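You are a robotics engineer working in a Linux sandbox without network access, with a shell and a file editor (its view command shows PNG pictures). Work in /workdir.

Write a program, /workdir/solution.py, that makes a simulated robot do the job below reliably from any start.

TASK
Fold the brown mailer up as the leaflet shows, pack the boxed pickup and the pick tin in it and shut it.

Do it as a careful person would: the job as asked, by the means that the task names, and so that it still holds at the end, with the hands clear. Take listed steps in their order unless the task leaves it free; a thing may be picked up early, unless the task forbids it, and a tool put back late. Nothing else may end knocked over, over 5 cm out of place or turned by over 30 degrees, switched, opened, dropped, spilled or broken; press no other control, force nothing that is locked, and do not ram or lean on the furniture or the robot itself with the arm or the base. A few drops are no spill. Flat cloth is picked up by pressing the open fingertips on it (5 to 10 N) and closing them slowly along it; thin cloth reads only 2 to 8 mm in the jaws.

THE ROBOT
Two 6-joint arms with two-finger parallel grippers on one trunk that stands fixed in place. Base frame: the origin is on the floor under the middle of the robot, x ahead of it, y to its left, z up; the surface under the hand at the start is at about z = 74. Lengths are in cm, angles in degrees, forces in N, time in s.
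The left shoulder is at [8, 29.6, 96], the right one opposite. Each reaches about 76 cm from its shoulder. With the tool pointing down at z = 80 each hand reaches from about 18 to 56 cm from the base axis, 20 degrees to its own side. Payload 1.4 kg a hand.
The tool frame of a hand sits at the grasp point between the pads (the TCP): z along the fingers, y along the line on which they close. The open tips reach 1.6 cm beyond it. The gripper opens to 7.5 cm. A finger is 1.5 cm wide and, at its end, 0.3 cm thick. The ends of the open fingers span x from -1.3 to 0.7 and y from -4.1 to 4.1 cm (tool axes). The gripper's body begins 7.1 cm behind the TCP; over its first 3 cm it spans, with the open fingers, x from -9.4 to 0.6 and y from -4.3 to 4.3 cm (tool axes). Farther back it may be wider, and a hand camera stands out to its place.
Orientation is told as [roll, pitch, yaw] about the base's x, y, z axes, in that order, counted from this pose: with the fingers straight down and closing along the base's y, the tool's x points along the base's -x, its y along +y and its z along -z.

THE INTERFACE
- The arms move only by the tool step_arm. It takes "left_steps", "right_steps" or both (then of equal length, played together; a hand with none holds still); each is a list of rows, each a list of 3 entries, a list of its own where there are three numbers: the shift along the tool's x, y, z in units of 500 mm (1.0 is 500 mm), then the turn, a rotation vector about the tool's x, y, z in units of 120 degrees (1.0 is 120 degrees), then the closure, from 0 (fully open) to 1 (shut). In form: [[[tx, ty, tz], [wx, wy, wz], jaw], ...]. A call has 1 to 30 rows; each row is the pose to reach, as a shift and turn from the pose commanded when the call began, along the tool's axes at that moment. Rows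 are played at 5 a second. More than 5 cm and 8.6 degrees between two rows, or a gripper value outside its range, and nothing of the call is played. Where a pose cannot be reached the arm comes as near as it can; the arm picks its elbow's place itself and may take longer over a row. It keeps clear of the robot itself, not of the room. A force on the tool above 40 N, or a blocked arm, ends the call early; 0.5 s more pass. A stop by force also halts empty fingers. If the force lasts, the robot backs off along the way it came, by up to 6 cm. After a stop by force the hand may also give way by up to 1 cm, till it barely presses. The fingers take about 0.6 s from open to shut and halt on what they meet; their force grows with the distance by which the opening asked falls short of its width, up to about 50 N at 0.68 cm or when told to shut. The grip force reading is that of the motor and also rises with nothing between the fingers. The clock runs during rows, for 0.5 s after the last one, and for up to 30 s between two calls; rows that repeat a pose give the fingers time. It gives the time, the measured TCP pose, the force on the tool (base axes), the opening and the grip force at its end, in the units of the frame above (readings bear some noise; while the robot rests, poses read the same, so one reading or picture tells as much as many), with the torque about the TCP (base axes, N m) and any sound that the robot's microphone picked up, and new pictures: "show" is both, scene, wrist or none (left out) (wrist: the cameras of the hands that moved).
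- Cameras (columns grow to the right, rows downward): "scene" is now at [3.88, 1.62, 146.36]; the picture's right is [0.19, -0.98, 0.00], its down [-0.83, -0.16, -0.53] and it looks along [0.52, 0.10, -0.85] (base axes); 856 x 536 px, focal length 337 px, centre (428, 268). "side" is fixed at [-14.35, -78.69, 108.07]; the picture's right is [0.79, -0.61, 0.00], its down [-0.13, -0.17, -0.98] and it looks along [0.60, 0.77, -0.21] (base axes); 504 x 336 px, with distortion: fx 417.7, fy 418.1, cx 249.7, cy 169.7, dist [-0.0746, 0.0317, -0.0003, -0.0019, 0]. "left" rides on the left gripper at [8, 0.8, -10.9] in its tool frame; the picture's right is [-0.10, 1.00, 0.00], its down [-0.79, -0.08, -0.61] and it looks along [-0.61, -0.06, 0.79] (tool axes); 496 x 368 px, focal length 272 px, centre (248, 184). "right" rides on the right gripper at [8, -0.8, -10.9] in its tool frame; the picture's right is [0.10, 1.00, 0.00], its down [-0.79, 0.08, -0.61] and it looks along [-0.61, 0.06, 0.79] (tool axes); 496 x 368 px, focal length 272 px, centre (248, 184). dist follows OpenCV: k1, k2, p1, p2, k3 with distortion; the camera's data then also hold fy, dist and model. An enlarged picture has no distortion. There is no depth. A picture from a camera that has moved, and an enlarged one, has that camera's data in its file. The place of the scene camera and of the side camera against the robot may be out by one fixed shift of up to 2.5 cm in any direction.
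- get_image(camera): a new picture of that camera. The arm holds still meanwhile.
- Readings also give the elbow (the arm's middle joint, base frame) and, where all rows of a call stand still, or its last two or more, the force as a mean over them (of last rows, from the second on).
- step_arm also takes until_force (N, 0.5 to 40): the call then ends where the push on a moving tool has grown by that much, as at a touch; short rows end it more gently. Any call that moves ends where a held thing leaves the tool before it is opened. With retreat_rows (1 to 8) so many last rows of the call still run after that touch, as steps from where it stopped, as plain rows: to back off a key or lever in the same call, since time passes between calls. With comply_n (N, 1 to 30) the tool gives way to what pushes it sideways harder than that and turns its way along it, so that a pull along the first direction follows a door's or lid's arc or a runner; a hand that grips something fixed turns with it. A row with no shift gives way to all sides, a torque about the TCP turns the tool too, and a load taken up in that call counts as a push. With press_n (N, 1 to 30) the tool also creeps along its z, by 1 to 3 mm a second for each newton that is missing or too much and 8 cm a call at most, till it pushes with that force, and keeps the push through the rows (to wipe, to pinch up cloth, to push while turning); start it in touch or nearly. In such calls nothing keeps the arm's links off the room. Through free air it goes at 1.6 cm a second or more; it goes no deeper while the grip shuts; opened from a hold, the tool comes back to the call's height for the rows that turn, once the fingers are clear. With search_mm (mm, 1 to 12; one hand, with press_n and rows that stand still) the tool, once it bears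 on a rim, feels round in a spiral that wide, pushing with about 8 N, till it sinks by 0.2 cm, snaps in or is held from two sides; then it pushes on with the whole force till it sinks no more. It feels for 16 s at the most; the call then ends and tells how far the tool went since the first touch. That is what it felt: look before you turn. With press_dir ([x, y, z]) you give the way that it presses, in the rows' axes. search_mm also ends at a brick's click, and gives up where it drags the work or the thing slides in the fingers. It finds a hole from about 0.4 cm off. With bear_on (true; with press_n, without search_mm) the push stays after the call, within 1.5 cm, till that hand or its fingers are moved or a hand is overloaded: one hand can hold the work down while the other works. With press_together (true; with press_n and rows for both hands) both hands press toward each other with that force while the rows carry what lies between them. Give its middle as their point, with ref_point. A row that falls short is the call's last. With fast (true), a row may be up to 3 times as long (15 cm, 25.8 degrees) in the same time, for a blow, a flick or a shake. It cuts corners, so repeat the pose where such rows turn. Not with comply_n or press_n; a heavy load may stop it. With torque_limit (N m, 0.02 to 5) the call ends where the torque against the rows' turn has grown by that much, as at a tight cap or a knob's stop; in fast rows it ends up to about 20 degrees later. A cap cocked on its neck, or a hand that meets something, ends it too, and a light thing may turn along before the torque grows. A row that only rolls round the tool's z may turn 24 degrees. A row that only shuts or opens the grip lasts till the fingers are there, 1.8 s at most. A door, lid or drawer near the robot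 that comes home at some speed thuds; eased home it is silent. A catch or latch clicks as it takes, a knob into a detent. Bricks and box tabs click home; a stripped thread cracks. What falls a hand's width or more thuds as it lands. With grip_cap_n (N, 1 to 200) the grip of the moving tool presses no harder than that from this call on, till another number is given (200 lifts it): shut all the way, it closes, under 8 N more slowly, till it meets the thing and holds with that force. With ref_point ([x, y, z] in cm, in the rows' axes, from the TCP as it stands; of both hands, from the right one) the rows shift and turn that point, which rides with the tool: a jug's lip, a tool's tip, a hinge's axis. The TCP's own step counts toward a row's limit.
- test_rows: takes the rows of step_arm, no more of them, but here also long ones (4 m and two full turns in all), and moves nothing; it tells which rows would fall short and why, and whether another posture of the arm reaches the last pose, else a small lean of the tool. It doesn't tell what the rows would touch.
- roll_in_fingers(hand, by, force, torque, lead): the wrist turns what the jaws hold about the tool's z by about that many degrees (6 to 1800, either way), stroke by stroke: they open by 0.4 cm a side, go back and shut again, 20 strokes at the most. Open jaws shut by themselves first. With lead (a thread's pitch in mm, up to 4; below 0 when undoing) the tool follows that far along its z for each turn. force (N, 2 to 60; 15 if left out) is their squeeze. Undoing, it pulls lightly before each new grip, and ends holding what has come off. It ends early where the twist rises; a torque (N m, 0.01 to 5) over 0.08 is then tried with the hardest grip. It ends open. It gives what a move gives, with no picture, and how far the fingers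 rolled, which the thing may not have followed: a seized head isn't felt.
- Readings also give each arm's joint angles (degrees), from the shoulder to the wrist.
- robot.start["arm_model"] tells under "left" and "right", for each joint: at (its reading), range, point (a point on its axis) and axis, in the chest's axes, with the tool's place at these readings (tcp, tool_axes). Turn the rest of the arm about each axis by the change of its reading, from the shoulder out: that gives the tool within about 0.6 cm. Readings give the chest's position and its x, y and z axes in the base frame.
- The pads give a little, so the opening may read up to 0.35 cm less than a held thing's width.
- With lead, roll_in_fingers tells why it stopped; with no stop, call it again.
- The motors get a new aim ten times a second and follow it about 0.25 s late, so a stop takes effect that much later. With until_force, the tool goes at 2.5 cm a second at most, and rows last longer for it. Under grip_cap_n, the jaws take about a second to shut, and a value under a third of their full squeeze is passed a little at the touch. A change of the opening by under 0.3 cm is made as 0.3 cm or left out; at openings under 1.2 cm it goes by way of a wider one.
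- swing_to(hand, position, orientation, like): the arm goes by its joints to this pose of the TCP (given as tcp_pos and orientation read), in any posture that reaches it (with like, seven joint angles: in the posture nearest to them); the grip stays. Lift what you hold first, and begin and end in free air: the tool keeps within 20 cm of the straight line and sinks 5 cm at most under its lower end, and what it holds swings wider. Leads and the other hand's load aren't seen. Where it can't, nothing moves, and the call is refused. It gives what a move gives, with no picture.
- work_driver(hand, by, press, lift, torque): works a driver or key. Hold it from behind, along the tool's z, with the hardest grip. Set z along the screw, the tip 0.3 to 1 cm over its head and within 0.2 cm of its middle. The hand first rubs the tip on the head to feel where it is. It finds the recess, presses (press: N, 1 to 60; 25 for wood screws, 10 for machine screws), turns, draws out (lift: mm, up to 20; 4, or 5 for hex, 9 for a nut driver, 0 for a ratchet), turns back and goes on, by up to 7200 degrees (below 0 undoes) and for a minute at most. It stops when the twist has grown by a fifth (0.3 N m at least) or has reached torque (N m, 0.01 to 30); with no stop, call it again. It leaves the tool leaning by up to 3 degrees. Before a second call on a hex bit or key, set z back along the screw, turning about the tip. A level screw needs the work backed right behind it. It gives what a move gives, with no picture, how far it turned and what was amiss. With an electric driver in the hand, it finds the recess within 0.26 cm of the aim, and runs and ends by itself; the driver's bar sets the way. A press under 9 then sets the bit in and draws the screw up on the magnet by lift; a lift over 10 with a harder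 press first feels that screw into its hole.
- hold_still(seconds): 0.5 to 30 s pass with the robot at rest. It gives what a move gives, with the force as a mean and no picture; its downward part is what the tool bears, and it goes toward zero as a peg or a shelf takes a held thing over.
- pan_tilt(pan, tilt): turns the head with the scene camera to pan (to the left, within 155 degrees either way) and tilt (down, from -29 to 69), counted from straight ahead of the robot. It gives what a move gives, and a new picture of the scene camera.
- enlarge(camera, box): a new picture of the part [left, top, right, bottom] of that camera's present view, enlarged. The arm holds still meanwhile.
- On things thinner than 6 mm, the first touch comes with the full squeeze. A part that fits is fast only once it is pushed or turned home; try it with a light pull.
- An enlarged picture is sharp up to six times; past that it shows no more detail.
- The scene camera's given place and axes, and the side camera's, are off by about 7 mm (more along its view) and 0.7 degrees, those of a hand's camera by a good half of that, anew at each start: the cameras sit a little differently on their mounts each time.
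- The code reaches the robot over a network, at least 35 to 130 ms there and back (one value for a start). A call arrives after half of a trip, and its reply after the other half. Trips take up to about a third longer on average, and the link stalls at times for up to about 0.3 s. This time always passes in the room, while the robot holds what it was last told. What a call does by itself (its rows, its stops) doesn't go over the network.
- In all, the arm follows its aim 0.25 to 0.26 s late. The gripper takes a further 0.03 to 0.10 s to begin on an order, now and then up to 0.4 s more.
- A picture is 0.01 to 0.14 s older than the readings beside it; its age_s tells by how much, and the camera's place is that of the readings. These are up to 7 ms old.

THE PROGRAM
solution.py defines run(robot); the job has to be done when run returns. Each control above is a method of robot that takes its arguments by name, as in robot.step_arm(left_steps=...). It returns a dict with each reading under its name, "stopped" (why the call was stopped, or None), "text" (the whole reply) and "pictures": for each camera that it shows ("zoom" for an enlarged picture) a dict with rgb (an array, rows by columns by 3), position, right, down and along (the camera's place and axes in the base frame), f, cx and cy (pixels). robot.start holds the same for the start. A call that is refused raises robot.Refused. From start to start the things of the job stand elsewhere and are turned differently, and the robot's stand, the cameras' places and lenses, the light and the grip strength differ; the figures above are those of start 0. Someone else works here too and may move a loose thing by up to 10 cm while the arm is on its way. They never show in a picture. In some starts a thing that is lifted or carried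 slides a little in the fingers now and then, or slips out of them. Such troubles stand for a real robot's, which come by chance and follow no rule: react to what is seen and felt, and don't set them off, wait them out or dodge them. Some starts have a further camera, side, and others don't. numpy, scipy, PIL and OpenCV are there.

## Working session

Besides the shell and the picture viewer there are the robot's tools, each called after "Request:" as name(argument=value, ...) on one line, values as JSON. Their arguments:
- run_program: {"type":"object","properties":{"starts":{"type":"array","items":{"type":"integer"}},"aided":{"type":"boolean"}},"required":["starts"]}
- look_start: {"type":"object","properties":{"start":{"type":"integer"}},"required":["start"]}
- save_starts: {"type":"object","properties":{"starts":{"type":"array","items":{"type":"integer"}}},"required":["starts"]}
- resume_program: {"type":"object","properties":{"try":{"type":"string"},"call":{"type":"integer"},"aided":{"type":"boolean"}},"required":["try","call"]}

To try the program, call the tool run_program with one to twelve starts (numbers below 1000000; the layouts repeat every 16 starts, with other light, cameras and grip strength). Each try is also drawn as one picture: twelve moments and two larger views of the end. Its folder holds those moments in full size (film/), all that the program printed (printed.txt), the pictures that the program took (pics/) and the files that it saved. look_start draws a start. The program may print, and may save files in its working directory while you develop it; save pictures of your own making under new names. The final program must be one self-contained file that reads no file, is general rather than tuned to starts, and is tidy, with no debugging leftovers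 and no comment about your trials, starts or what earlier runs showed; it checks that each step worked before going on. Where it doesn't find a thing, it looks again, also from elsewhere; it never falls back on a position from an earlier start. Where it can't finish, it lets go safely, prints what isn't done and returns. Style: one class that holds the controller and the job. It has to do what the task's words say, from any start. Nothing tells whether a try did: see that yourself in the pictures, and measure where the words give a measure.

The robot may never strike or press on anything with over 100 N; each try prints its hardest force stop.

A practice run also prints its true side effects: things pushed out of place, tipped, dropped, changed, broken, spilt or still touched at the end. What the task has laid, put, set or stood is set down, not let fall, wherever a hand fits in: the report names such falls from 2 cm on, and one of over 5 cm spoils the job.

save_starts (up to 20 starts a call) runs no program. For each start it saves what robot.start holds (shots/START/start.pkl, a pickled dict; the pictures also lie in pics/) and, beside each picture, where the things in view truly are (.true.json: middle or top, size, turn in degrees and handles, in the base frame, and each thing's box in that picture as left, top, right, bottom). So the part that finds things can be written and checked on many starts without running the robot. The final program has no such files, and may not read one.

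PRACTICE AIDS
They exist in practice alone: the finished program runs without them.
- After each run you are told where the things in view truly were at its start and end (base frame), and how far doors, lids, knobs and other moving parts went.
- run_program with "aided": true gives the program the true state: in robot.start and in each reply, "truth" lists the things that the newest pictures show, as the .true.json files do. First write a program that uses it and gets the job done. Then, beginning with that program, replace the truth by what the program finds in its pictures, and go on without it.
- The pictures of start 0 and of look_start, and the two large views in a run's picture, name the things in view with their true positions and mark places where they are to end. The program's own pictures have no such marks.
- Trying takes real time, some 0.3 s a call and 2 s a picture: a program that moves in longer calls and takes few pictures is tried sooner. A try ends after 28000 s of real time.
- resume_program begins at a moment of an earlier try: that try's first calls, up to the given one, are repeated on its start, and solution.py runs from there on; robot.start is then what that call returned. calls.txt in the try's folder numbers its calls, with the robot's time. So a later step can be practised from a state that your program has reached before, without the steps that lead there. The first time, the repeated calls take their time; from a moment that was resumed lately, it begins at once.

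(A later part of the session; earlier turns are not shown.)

Request:
run_program(starts=[5,12,4], aided=true)

```text
start 5: the program ran to its end; ended at 820 s after 412 calls; force stops 0; side effects: none; picture: runs/098_start5/film.png
truly, at the start (base frame, cm): brown mailer middle [45.9, -4.2, 74.1], turned -112.0 degrees; boxed pickup middle [37.8, 30.5, 75.3], turned 118.0 degrees; brown mailer inside top [46.3, -4.3, 74.3], turned -112.0 degrees; pick tin middle [44.9, -31.8, 74.8], turned 54.0 degrees; brown mailer left front ear middle [41.8, 9.8, 74.1], turned to -0.0 degrees (shut 90.0, open 0.0); brown mailer front wall middle [37.5, -0.8, 74.1], turned to 0.0 degrees (shut 90.0, open 0.0); brown mailer left outer wall middle [50.6, 7.7, 74.1], turned to -0.0 degrees (shut 90.0, open 0.0); brown mailer left wall top middle [52.0, 11.2, 74.1], turned to 0.0 degrees (shut 90.0, open 0.0); brown mailer left inner wall middle [53.4, 14.7, 74.1], turned to 0.0 degrees (shut 90.0, open 0.0); brown mailer right front ear middle [33.3, -11.5, 74.1], turned to -0.0 degrees (shut 90.0, open 0.0); brown mailer right inner wall middle [38.4, -23.0, 74.1], turned to 0.0 degrees (shut 90.0, open 0.0); brown mailer left back ear middle [58.5, 3.2, 74.1], turned to 0.0 degrees (shut 90.0, open 0.0); brown mailer right wall top middle [39.7, -19.6, 74.1], turned to 0.0 degrees (shut 90.0, open 0.0); brown mailer right outer wall middle [41.1, -16.1, 74.1], turned to -0.0 degrees (shut 90.0, open 0.0); brown mailer back wall middle [54.4, -7.6, 74.1], turned to -0.0 degrees (shut 90.0, open 0.0); brown mailer right back ear middle [49.9, -18.2, 74.1], turned to 0.0 degrees (shut 90.0, open 0.0)
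truly, at the end (base frame, cm): brown mailer middle [37.8, -0.9, 74.1], turned -89.0 degrees; boxed pickup middle [37.9, 2.5, 75.6], turned -179.0 degrees; brown mailer inside top [38.2, -0.9, 74.3], turned -89.0 degrees; pick tin middle [38.5, -4.1, 75.1], turned 49.0 degrees; brown mailer left wall top middle [37.8, 8.1, 81.1], turned to 80.7 degrees (shut 90.0, open 0.0); brown mailer right wall top middle [37.9, -9.9, 81.1], turned to 88.7 degrees (shut 90.0, open 0.0); brown mailer left outer wall middle [37.8, 8.5, 77.6], turned to 89.7 degrees (shut 90.0, open 0.0); brown mailer right outer wall middle [37.9, -10.2, 77.6], turned to 89.6 degrees (shut 90.0, open 0.0); brown mailer right front ear middle [34.8, -9.9, 77.5], turned to 89.5 degrees (shut 90.0, open 0.0); brown mailer left front ear middle [34.6, 8.1, 77.5], turned to 89.5 degrees (shut 90.0, open 0.0); brown mailer left inner wall middle [37.8, 7.8, 77.8], turned to 98.6 degrees (shut 90.0, open 0.0); brown mailer right inner wall middle [37.9, -9.5, 77.7], turned to 90.7 degrees (shut 90.0, open 0.0); brown mailer right lid wing middle [38.1, -8.7, 78.3], turned to 97.6 degrees (shut 90.0, open 0.0); brown mailer left back ear middle [40.8, 8.2, 77.4], turned to 89.5 degrees (shut 90.0, open 0.0); brown mailer left lid wing middle [37.9, 6.8, 78.3], turned to 102.7 degrees (shut 90.0, open 0.0); brown mailer right back ear middle [41.0, -9.9, 77.4], turned to 89.5 degrees (shut 90.0, open 0.0)
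truly, parts that move: brown mailer left front ear turns from 90 (shut) to 0 (open) degrees: -0 at the start, -67.3 to 158.5 on the way, 89.5 at the end; brown mailer front wall turns from 90 (shut) to 0 (open) degrees: 0 at the start, 0 to 157.8 on the way, 89.3 at the end; brown mailer left outer wall turns from 90 (shut) to 0 (open) degrees: -0 at the start, -1.2 to 90.4 on the way, 89.7 at the end; brown mailer left wall top turns from 90 (shut) to 0 (open) degrees: 0 at the start, -0.4 to 99.3 on the way, 80.7 at the end; brown mailer left inner wall turns from 90 (shut) to 0 (open) degrees: 0 at the start, 0 to 109 on the way, 98.6 at the end; brown mailer right front ear turns from 90 (shut) to 0 (open) degrees: -0 at the start, -67.3 to 157 on the way, 89.5 at the end; brown mailer right inner wall turns from 90 (shut) to 0 (open) degrees: 0 at the start, 0 to 109.5 on the way, 90.7 at the end; brown mailer left back ear turns from 90 (shut) to 0 (open) degrees: 0 at the start, -48.8 to 152.7 on the way, 89.5 at the end

start 12: the program ran to its end; ended at 369 s after 217 calls; force stops 1, the hardest at 55 N; side effects: none; picture: runs/098_start12/film.png
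truly, at the start (base frame, cm): brown mailer middle [28.5, 4.7, 74.1], turned -85.0 degrees; boxed pickup middle [36.3, 35.6, 75.3], turned -163.0 degrees; brown mailer inside top [28.9, 4.7, 74.3], turned -85.0 degrees; pick tin middle [29.1, -40.1, 74.8], turned -50.0 degrees; brown mailer left back ear middle [36.5, 16.9, 74.1], turned to 0.0 degrees (shut 90.0, open 0.0); brown mailer left outer wall middle [27.5, 17.5, 74.1], turned to -0.0 degrees (shut 90.0, open 0.0); brown mailer left wall top middle [27.1, 21.2, 74.1], turned to 0.0 degrees (shut 90.0, open 0.0); brown mailer left lid wing middle [45.6, 16.9, 74.1], turned to 0.0 degrees (shut 90.0, open 0.0); brown mailer left inner wall middle [26.8, 24.9, 74.1], turned to 0.0 degrees (shut 90.0, open 0.0); brown mailer back wall middle [37.6, 5.5, 74.1], turned to -0.0 degrees (shut 90.0, open 0.0); brown mailer lid middle [46.5, 6.2, 74.1], turned to -0.0 degrees (shut 90.0, open 0.0); brown mailer left front ear middle [18.6, 15.4, 74.1], turned to -0.0 degrees (shut 90.0, open 0.0); brown mailer right outer wall middle [29.6, -8.1, 74.1], turned to -0.0 degrees (shut 90.0, open 0.0); brown mailer right wall top middle [29.9, -11.8, 74.1], turned to 0.0 degrees (shut 90.0, open 0.0); brown mailer right front ear middle [20.5, -7.5, 74.1], turned to -0.0 degrees (shut 90.0, open 0.0); brown mailer right inner wall middle [30.2, -15.5, 74.1], turned to 0.0 degrees (shut 90.0, open 0.0)
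truly, at the end (base frame, cm): brown mailer middle [39.2, 0.0, 74.1], turned -91.0 degrees; boxed pickup middle [42.1, 42.6, 75.3], turned -160.0 degrees; brown mailer inside top [39.6, 0.0, 74.3], turned -91.0 degrees; pick tin middle [29.1, -40.1, 74.8], turned -50.0 degrees; brown mailer left lid wing middle [40.4, 10.8, 85.4], turned to -0.3 degrees (shut 90.0, open 0.0); brown mailer left inner wall middle [39.6, 20.3, 74.2], turned to 0.1 degrees (shut 90.0, open 0.0); brown mailer right lid wing middle [39.5, -10.7, 85.1], turned to 11.7 degrees (shut 90.0, open 0.0); brown mailer right inner wall middle [38.7, -20.3, 74.2], turned to 0.0 degrees (shut 90.0, open 0.0); brown mailer left wall top middle [39.5, 16.6, 74.2], turned to -0.1 degrees (shut 90.0, open 0.0); brown mailer right wall top middle [38.8, -16.6, 74.2], turned to 0.5 degrees (shut 90.0, open 0.0); brown mailer left outer wall middle [39.4, 12.8, 74.2], turned to 0.0 degrees (shut 90.0, open 0.0); brown mailer left front ear middle [30.6, 11.7, 75.2], turned to 0.9 degrees (shut 90.0, open 0.0); brown mailer right outer wall middle [38.9, -12.8, 74.2], turned to 0.3 degrees (shut 90.0, open 0.0); brown mailer left back ear middle [45.9, 10.8, 77.8], turned to -41.9 degrees (shut 90.0, open 0.0); brown mailer right back ear middle [45.1, -11.2, 77.7], turned to -33.0 degrees (shut 90.0, open 0.0); brown mailer right front ear middle [30.1, -11.3, 75.2], turned to -1.2 degrees (shut 90.0, open 0.0)
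truly, parts that move: brown mailer left back ear turns from 90 (shut) to 0 (open) degrees: 0 at the start, -74.9 to 0 on the way, -41.9 at the end; brown mailer left outer wall turns from 90 (shut) to 0 (open) degrees: -0 at the start, -0.8 to 3.4 on the way, 0 at the end; brown mailer left wall top turns from 90 (shut) to 0 (open) degrees: 0 at the start, -0.5 to 1 on the way, -0.1 at the end; brown mailer left lid wing turns from 90 (shut) to 0 (open) degrees: 0 at the start, -0.3 to 0 on the way, -0.3 at the end; brown mailer left inner wall turns from 90 (shut) to 0 (open) degrees: 0 at the start, 0 to 0.5 on the way, 0.1 at the end; brown mailer back wall turns from 90 (shut) to 0 (open) degrees: -0 at the start, -0.3 to 161.3 on the way, 103.6 at the end; brown mailer lid turns from 90 (shut) to 0 (open) degrees: -0 at the start, -0 to 51.3 on the way, 21 at the end; brown mailer left front ear turns from 90 (shut) to 0 (open) degrees: -0 at the start, -0 to 0.9 on the way, 0.9 at the end

start 4: the program ran to its end; ended at 894 s after 462 calls; force stops 1, the hardest at 40 N; side effects: none; picture: runs/098_start4/film.png
truly, at the start (base frame, cm): brown mailer middle [35.8, -19.8, 74.1], turned 153.0 degrees; boxed pickup middle [36.8, 29.0, 75.3], turned 112.0 degrees; brown mailer inside top [35.7, -20.1, 74.3], turned 153.0 degrees; pick tin middle [49.5, -46.8, 74.8], turned -29.0 degrees; brown mailer tuck flap middle [23.9, -43.5, 74.1], turned to -0.0 degrees (shut 90.0, open 0.0); brown mailer lid middle [27.7, -35.9, 74.1], turned to -0.0 degrees (shut 90.0, open 0.0); brown mailer right lid wing middle [18.1, -31.0, 74.1], turned to 0.0 degrees (shut 90.0, open 0.0); brown mailer left lid wing middle [37.4, -40.7, 74.1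], turned to 0.0 degrees (shut 90.0, open 0.0); brown mailer back wall middle [31.8, -27.9, 74.1], turned to -0.0 degrees (shut 90.0, open 0.0); brown mailer right back ear middle [21.5, -22.6, 74.1], turned to -0.0 degrees (shut 90.0, open 0.0); brown mailer left back ear middle [42.1, -32.9, 74.1], turned to 0.0 degrees (shut 90.0, open 0.0)
truly, at the end (base frame, cm): brown mailer middle [39.5, -0.5, 74.1], turned -90.0 degrees; boxed pickup middle [39.6, 3.0, 75.6], turned -180.0 degrees; brown mailer inside top [39.9, -0.5, 74.3], turned -90.0 degrees; pick tin middle [39.3, -4.0, 75.1], turned -8.0 degrees; brown mailer left wall top middle [39.4, 8.5, 81.1], turned to 84.6 degrees (shut 90.0, open 0.0); brown mailer right wall top middle [39.6, -9.5, 81.1], turned to 87.2 degrees (shut 90.0, open 0.0); brown mailer left outer wall middle [39.4, 8.9, 77.6], turned to 89.6 degrees (shut 90.0, open 0.0); brown mailer right outer wall middle [39.6, -9.9, 77.6], turned to 89.6 degrees (shut 90.0, open 0.0); brown mailer right front ear middle [36.4, -9.5, 77.5], turned to 89.5 degrees (shut 90.0, open 0.0); brown mailer left front ear middle [36.3, 8.5, 77.5], turned to 89.5 degrees (shut 90.0, open 0.0); brown mailer left inner wall middle [39.4, 8.1, 77.7], turned to 94.8 degrees (shut 90.0, open 0.0); brown mailer right inner wall middle [39.5, -9.1, 77.7], turned to 92.2 degrees (shut 90.0, open 0.0); brown mailer left back ear middle [42.5, 8.5, 77.4], turned to 89.5 degrees (shut 90.0, open 0.0); brown mailer right lid wing middle [39.7, -8.3, 78.3], turned to 99.5 degrees (shut 90.0, open 0.0); brown mailer left lid wing middle [39.6, 7.1, 78.3], turned to 102.8 degrees (shut 90.0, open 0.0); brown mailer lid middle [39.5, -0.5, 80.8], turned to 91.3 degrees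 (shut 90.0, open 0.0)
truly, parts that move: brown mailer tuck flap turns from 90 (shut) to 0 (open) degrees: -0 at the start, -0 to 134 on the way, 88.3 at the end; brown mailer lid turns from 90 (shut) to 0 (open) degrees: -0 at the start, -2.7 to 91.5 on the way, 91.3 at the end; brown mailer right lid wing turns from 90 (shut) to 0 (open) degrees: 0 at the start, -22.9 to 166.9 on the way, 99.5 at the end; brown mailer left lid wing turns from 90 (shut) to 0 (open) degrees: 0 at the start, -0.7 to 172 on the way, 102.8 at the end; brown mailer back wall turns from 90 (shut) to 0 (open) degrees: -0 at the start, -0.2 to 154.8 on the way, 91 at the end; brown mailer right back ear turns from 90 (shut) to 0 (open) degrees: -0 at the start, -53.3 to 156.6 on the way, 89.5 at the end; brown mailer left back ear turns from 90 (shut) to 0 (open) degrees: 0 at the start, -53.3 to 150.3 on the way, 89.5 at the end; brown mailer left outer wall turns from 90 (shut) to 0 (open) degrees: -0 at the start, -1.3 to 90.4 on the way, 89.6 at the end
```

```bash
cd /workdir && cp -r src old/src_098 && dev/l 3
```

```text
== runs/098_start12
plan 1 [31.  0.] [39.5  0. ]
  STOP 47 slide_blank:952 stopped in row 4 (left hand): the force on the tool passed its limit a
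  upset stopped in row 4 (left hand): the force on the tool passed its limit at 55 N (the readings are from after the stop); the commanded pose is now the measured one w 0.0 0.0
slide_blank 53 (29.0 3.2 -85)   
  miss [ 0.9 -0.9 -3.2] [ 0.5 -0.  -2.4] [ 0.3  0.2 -2.2] [ 0.3  0.2 -2.2]
slide_blank 68 (31.2 -0.8 -90)   
slide_blank 98 (31.2 -0.8 -90)   
  pried Rw 7/8
raise_backR 131 (30.7 0.1 -89)    front=21 back=81 lid=5 Rw=14
  miss [ 5.9 -0.1  1.2] [ 2.9 -0.1  3. ] [-2.7 -0.6  2.5] [-2.9 -0.3  0. ]
slide_blank 151 (42.3 0.2 -90)    back=77
  miss [-2.2 -0.4 -2.1] [-1.6 -0.5 -4.2] [-1.1 -0.2 -4.8] [-1.  -0.1 -5. ]
slide_blank 167 (39.9 0.1 -84)   
slide_blank 179 (39.2 -0.3 -92)   
crease_backR 198 (39.2 -0.1 -91)    back=112 Rbe=-44 Rw=7/14! Lbe=-47
crease_backR 217 (39.2 0.0 -91)    back=108 lid=12 Rbe=-37 Rw=8/12!
NOT DONE the back wall is not up
== runs/098_start4
plan 1 [32.5  0. ] [39.5  0. ]
slide_blank 55 (37.5 -2.1 -171)   
slide_blank 64 (35.8 2.2 -141)   
slide_blank 73 (34.5 0.7 -110)   
slide_blank 84 (33.6 0.0 -90)   
slide_blank 114 (33.6 0.0 -90)   
  pried Rw 11/11
raise_backR 147 (32.1 1.9 -89)    front=25 back=80 lid=6 Rw=13
slide_blank 159 (40.2 0.1 -91)    front=19 back=75
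crease_backR 178 (40.1 0.2 -91)    back=81 lid=2 Rbe=-23 Rw=-3 Lbe=-28
raise_frontR 197 (39.9 0.9 -87)    front=94 Rfe=-40 Lfe=-40
fold_earsR 214 (40.0 1.2 -85)    front=82 Rfe=94 Rbe=93
slide_box 228 (40.4 0.5 -89)   
fold_earsL 245 (40.4 0.5 -89)    back=69 Lfe=88 Lbe=89
  pried Ri 16/13
  SHORT 266 press_tabs:1091 right hand o(row 1: the arm would meet the other arm; short by 0.3 cm and 1.0 degrees)
  STOP 270 press_tabs:1091 stopped in row 2 (left hand): the force on the tool passed its limit a
  upset stopped in row 2 (left hand): the force on the tool passed its limit at 40 N (the readings are from after the stop); the commanded pose is now the measured one w 1.59 0.06
fold_sideR 277 (40.3 0.8 -87)    front=86 back=88 Ro=90 Rt=95/69! Ri=48/109!
  heard 307 press_tabs:1094  click, click
fold_sideR 316 (39.8 1.1 -86)    Rt=86 Ri=94
  pried Li 15/11
  heard 339 press_tabs:1094  click, click
fold_sideL 348 (39.8 0.7 -87)  fit [0.9 0.5 0.3]  Lo=89 Lt=86 Li=94
packR 366 (39.6 0.4 -86)  fit [0.9 0.6 0.2] 
slide_box 382 (39.8 0.2 -89)  fit [0.9 0.6 0.3] 
packL 399 (39.8 0.2 -89)  fit [0.9 0.6 0.3] 
fold_tuckR 421 (40.0 -0.4 -89)  fit [0.9 0.5 0.2]  tuck=78
fold_wingR 436 (39.9 -0.4 -89)  fit [0.8 0.6 0. ]  Rw=100
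fold_wingL 451 (39.5 -0.4 -89)  fit [0.8 0.6 0.2]  Lw=96/103!
shut_lidR 462 (39.5 -0.5 -90)    back=92 lid=92 tuck=90 Lw=96/103!
END 462 [[39.3, -4.0, 75.1], [39.6, 3.0, 75.6]]
== runs/098_start5
plan 1 [38.5  0. ] [39.5  0. ]
  miss [-2.4  0.   6.5] [-1.3 -0.   4.5] [-0.6  0.1  2.4] [-0.1  0.   0.8]
slide_blank 74 (36.7 -0.5 -90)   
slide_blank 104 (36.7 -0.5 -90)   
  pried Rw 9/10
raise_backR 137 (35.9 0.5 -91)    front=24 back=81 lid=6 Rw=13
slide_blank 147 (37.9 -0.3 -90)   
crease_backR 166 (37.8 -0.2 -90)    lid=2 Rbe=-21 Rw=-5 Lbe=-26
  MOVED 171 glance:1617 err -0.9 -0.1 -3.8
  upset the mailer has moved w 0.0 0.0
raise_frontR 178 (38.9 -0.2 -86)    front=44
slide_blank 190 (38.2 -0.6 -92)   
raise_frontR 208 (37.6 -0.1 -90)    front=94 Rfe=-36 Lfe=-36
fold_earsR 225 (37.6 -0.1 -90)    front=83 back=77 Rfe=93 Rbe=92
fold_earsL 242 (37.6 -0.1 -90)    back=68 Lfe=95 Lbe=91
  pried Ri 15/13
  heard 273 press_tabs:1094  click, click
fold_sideR 282 (37.5 0.0 -90)    front=88 back=89 Ro=90 Rt=86 Ri=94
  pried Li 15/14
  heard 302 press_tabs:1094  click, click
fold_sideL 311 (37.5 -0.2 -90)  fit [0.9 0.6 0.3]  Lo=89 Lt=86/81! Li=94/99!
packR 329 (37.3 -0.5 -89)  fit [0.8 0.6 0.3]  Lt=85/81! Li=94/99!
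packL 348 (37.4 -0.4 -90)    Lt=85/81! Li=94/99!
fold_tuckR 370 (37.7 -0.9 -90)  fit [0.9 0.4 0.2]  tuck=75 Lt=85/81! Li=94/99!
fold_wingR 385 (37.8 -0.8 -90)  fit [0.8 0.5 0.2]  Rw=106/98! Lt=85/81! Li=94/99!
fold_wingL 400 (37.8 -0.8 -90)  fit [0.8 0.5 0.3]  Rw=105/98! Lw=110/103! Lt=85/81! Li=94/99!
shut_lidR 412 (37.8 -0.9 -89)    lid=91 tuck=90 Rw=105/98! Lw=110/103! Lt=85/81! Li=94/99!
END 412 [[38.5, -4.1, 75.1], [37.9, 2.5, 75.6]]
```

View /workdir/runs/098_start4/film.png

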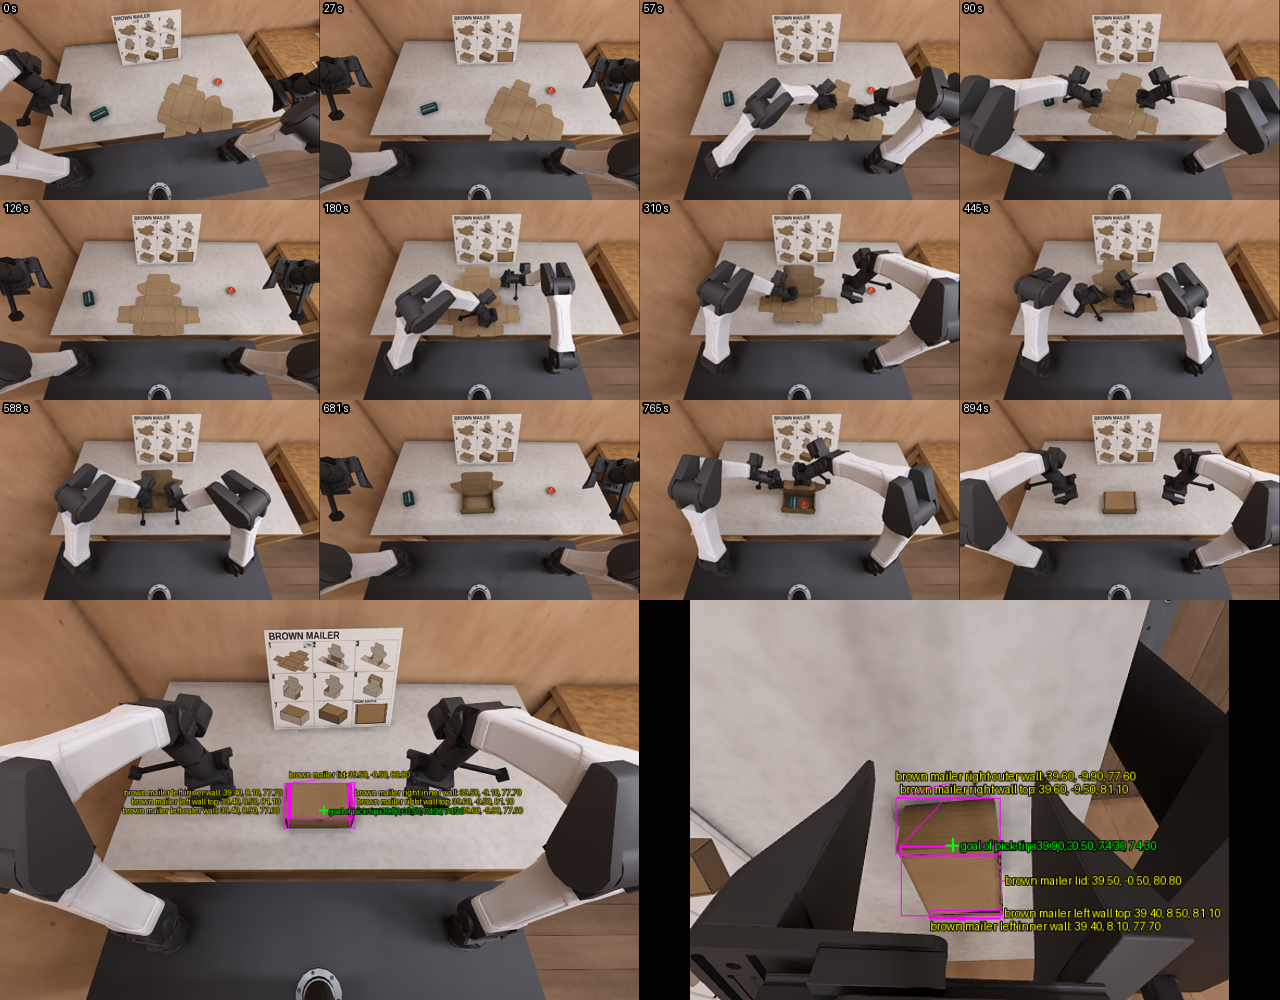

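View /workdir/runs/098_start12/film.png

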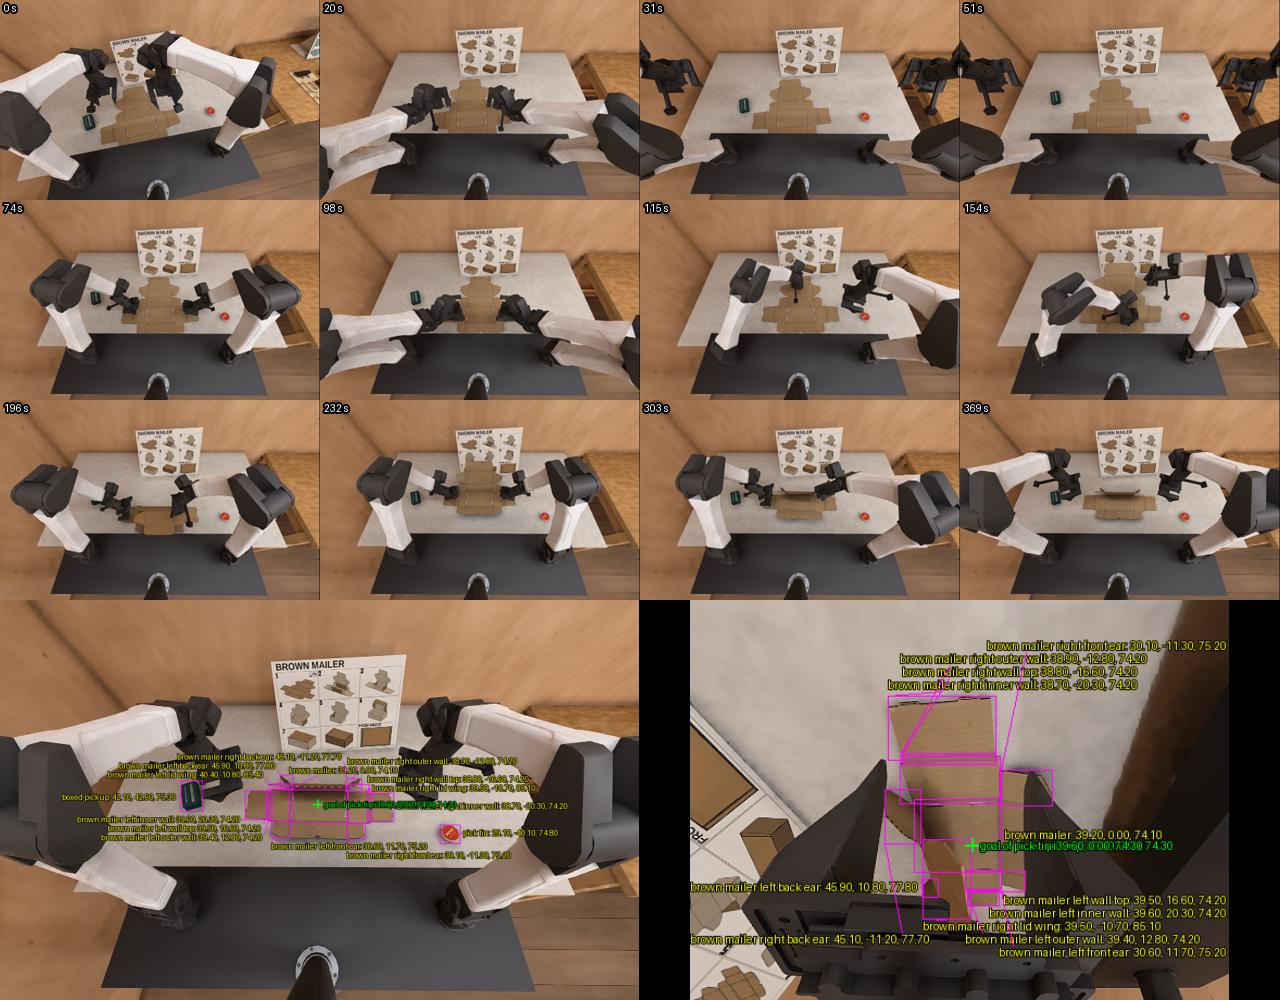

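```bash
cd /workdir && ls runs/098_start12 runs/098_start12/film; sed -n 40,50p runs/098_start12/calls.txt | cut -c1-300; cat dev/rec.py
```

```text
runs/098_start12:
calls.txt
ck_1.pkl
ck_1.txt
ck_2.pkl
ck_2.txt
film
film.png
log.txt
pics
printed.txt
rec_01.pkl
rec_02.pkl
rec_03.pkl
rec_04.pkl
rec_05.pkl
rec_06.pkl
rec_07.pkl
rec_08.pkl
rec_09.pkl
rec_10.pkl
rec_11.pkl
rec_12.pkl
rec_13.pkl
solution.py

runs/098_start12/film:
00_0s.png
01_20s.png
02_31s.png
03_51s.png
04_74s.png
05_98s.png
06_115s.png
07_154s.png
08_196s.png
09_232s.png
10_303s.png
11_369s.png
40 46.8 s enlarge
41 47.0 s get_image
42 47.1 s get_image
43 51.4 s step_arm
44 51.5 s get_image
45 56.5 s step_arm
46 56.7 s enlarge
47 58.2 s step_arm
48 60.4 s step_arm
49 62.6 s step_arm
50 64.5 s step_arm
import glob,pickle,json,time,sys
exec(''.join(open(f).read() for f in sorted(glob.glob('/workdir/src/[0-8]*.py'))))
np.set_printoptions(precision=1,suppress=True,linewidth=170)
def short(n): return n if isinstance(n, str) else 'RL'[n[1] < 0] + ''.join(w[0] for w in n[0].split())
def load(f):
    r=pickle.load(open(f,'rb')); d=MailerJob.__new__(MailerJob); d.state=r['state'].copy(); d.doubt=r['doubt'].copy(); r['file']=f
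    for v in r['views']:
        v['rgb']=cv2.imdecode(v['rgb'],1); v['logs']=np.log(cv2.GaussianBlur(v['rgb'].astype(np.float32)+6,(0,0),.7))
    return d,r
def recs(pat,tag=''):
    for f in sorted(glob.glob('/workdir/runs/%s/rec_*.pkl'%pat)):
        if pickle.load(open(f,'rb'))['tag'].startswith(tag): yield load(f)
def sheet(ims,cols=4,w=400):
    ims=[cv2.resize(i,(w,int(w*i.shape[0]/i.shape[1])),interpolation=cv2.INTER_AREA) for i in ims]; h=max(i.shape[0] for i in ims)
    ims=[np.pad(i,((0,h-i.shape[0]),(0,0),(0,0))) for i in ims]
    while len(ims)%cols: ims.append(ims[0]*0)
    cv2.imwrite('/tmp/a.png',np.vstack([np.hstack(ims[i:i+cols]) for i in range(0,len(ims),cols)])[...,::-1])
def draw(d,v,blank=None,color=(0,255,0),im=None):
    im=v['rgb'].copy() if im is None else im
    for o in d.outlines(d.state[BLANK] if blank is None else blank): cv2.polylines(im,[np.clip(project(v,o),-3e3,3e3).astype(np.int32)],True,color)
    return im
```

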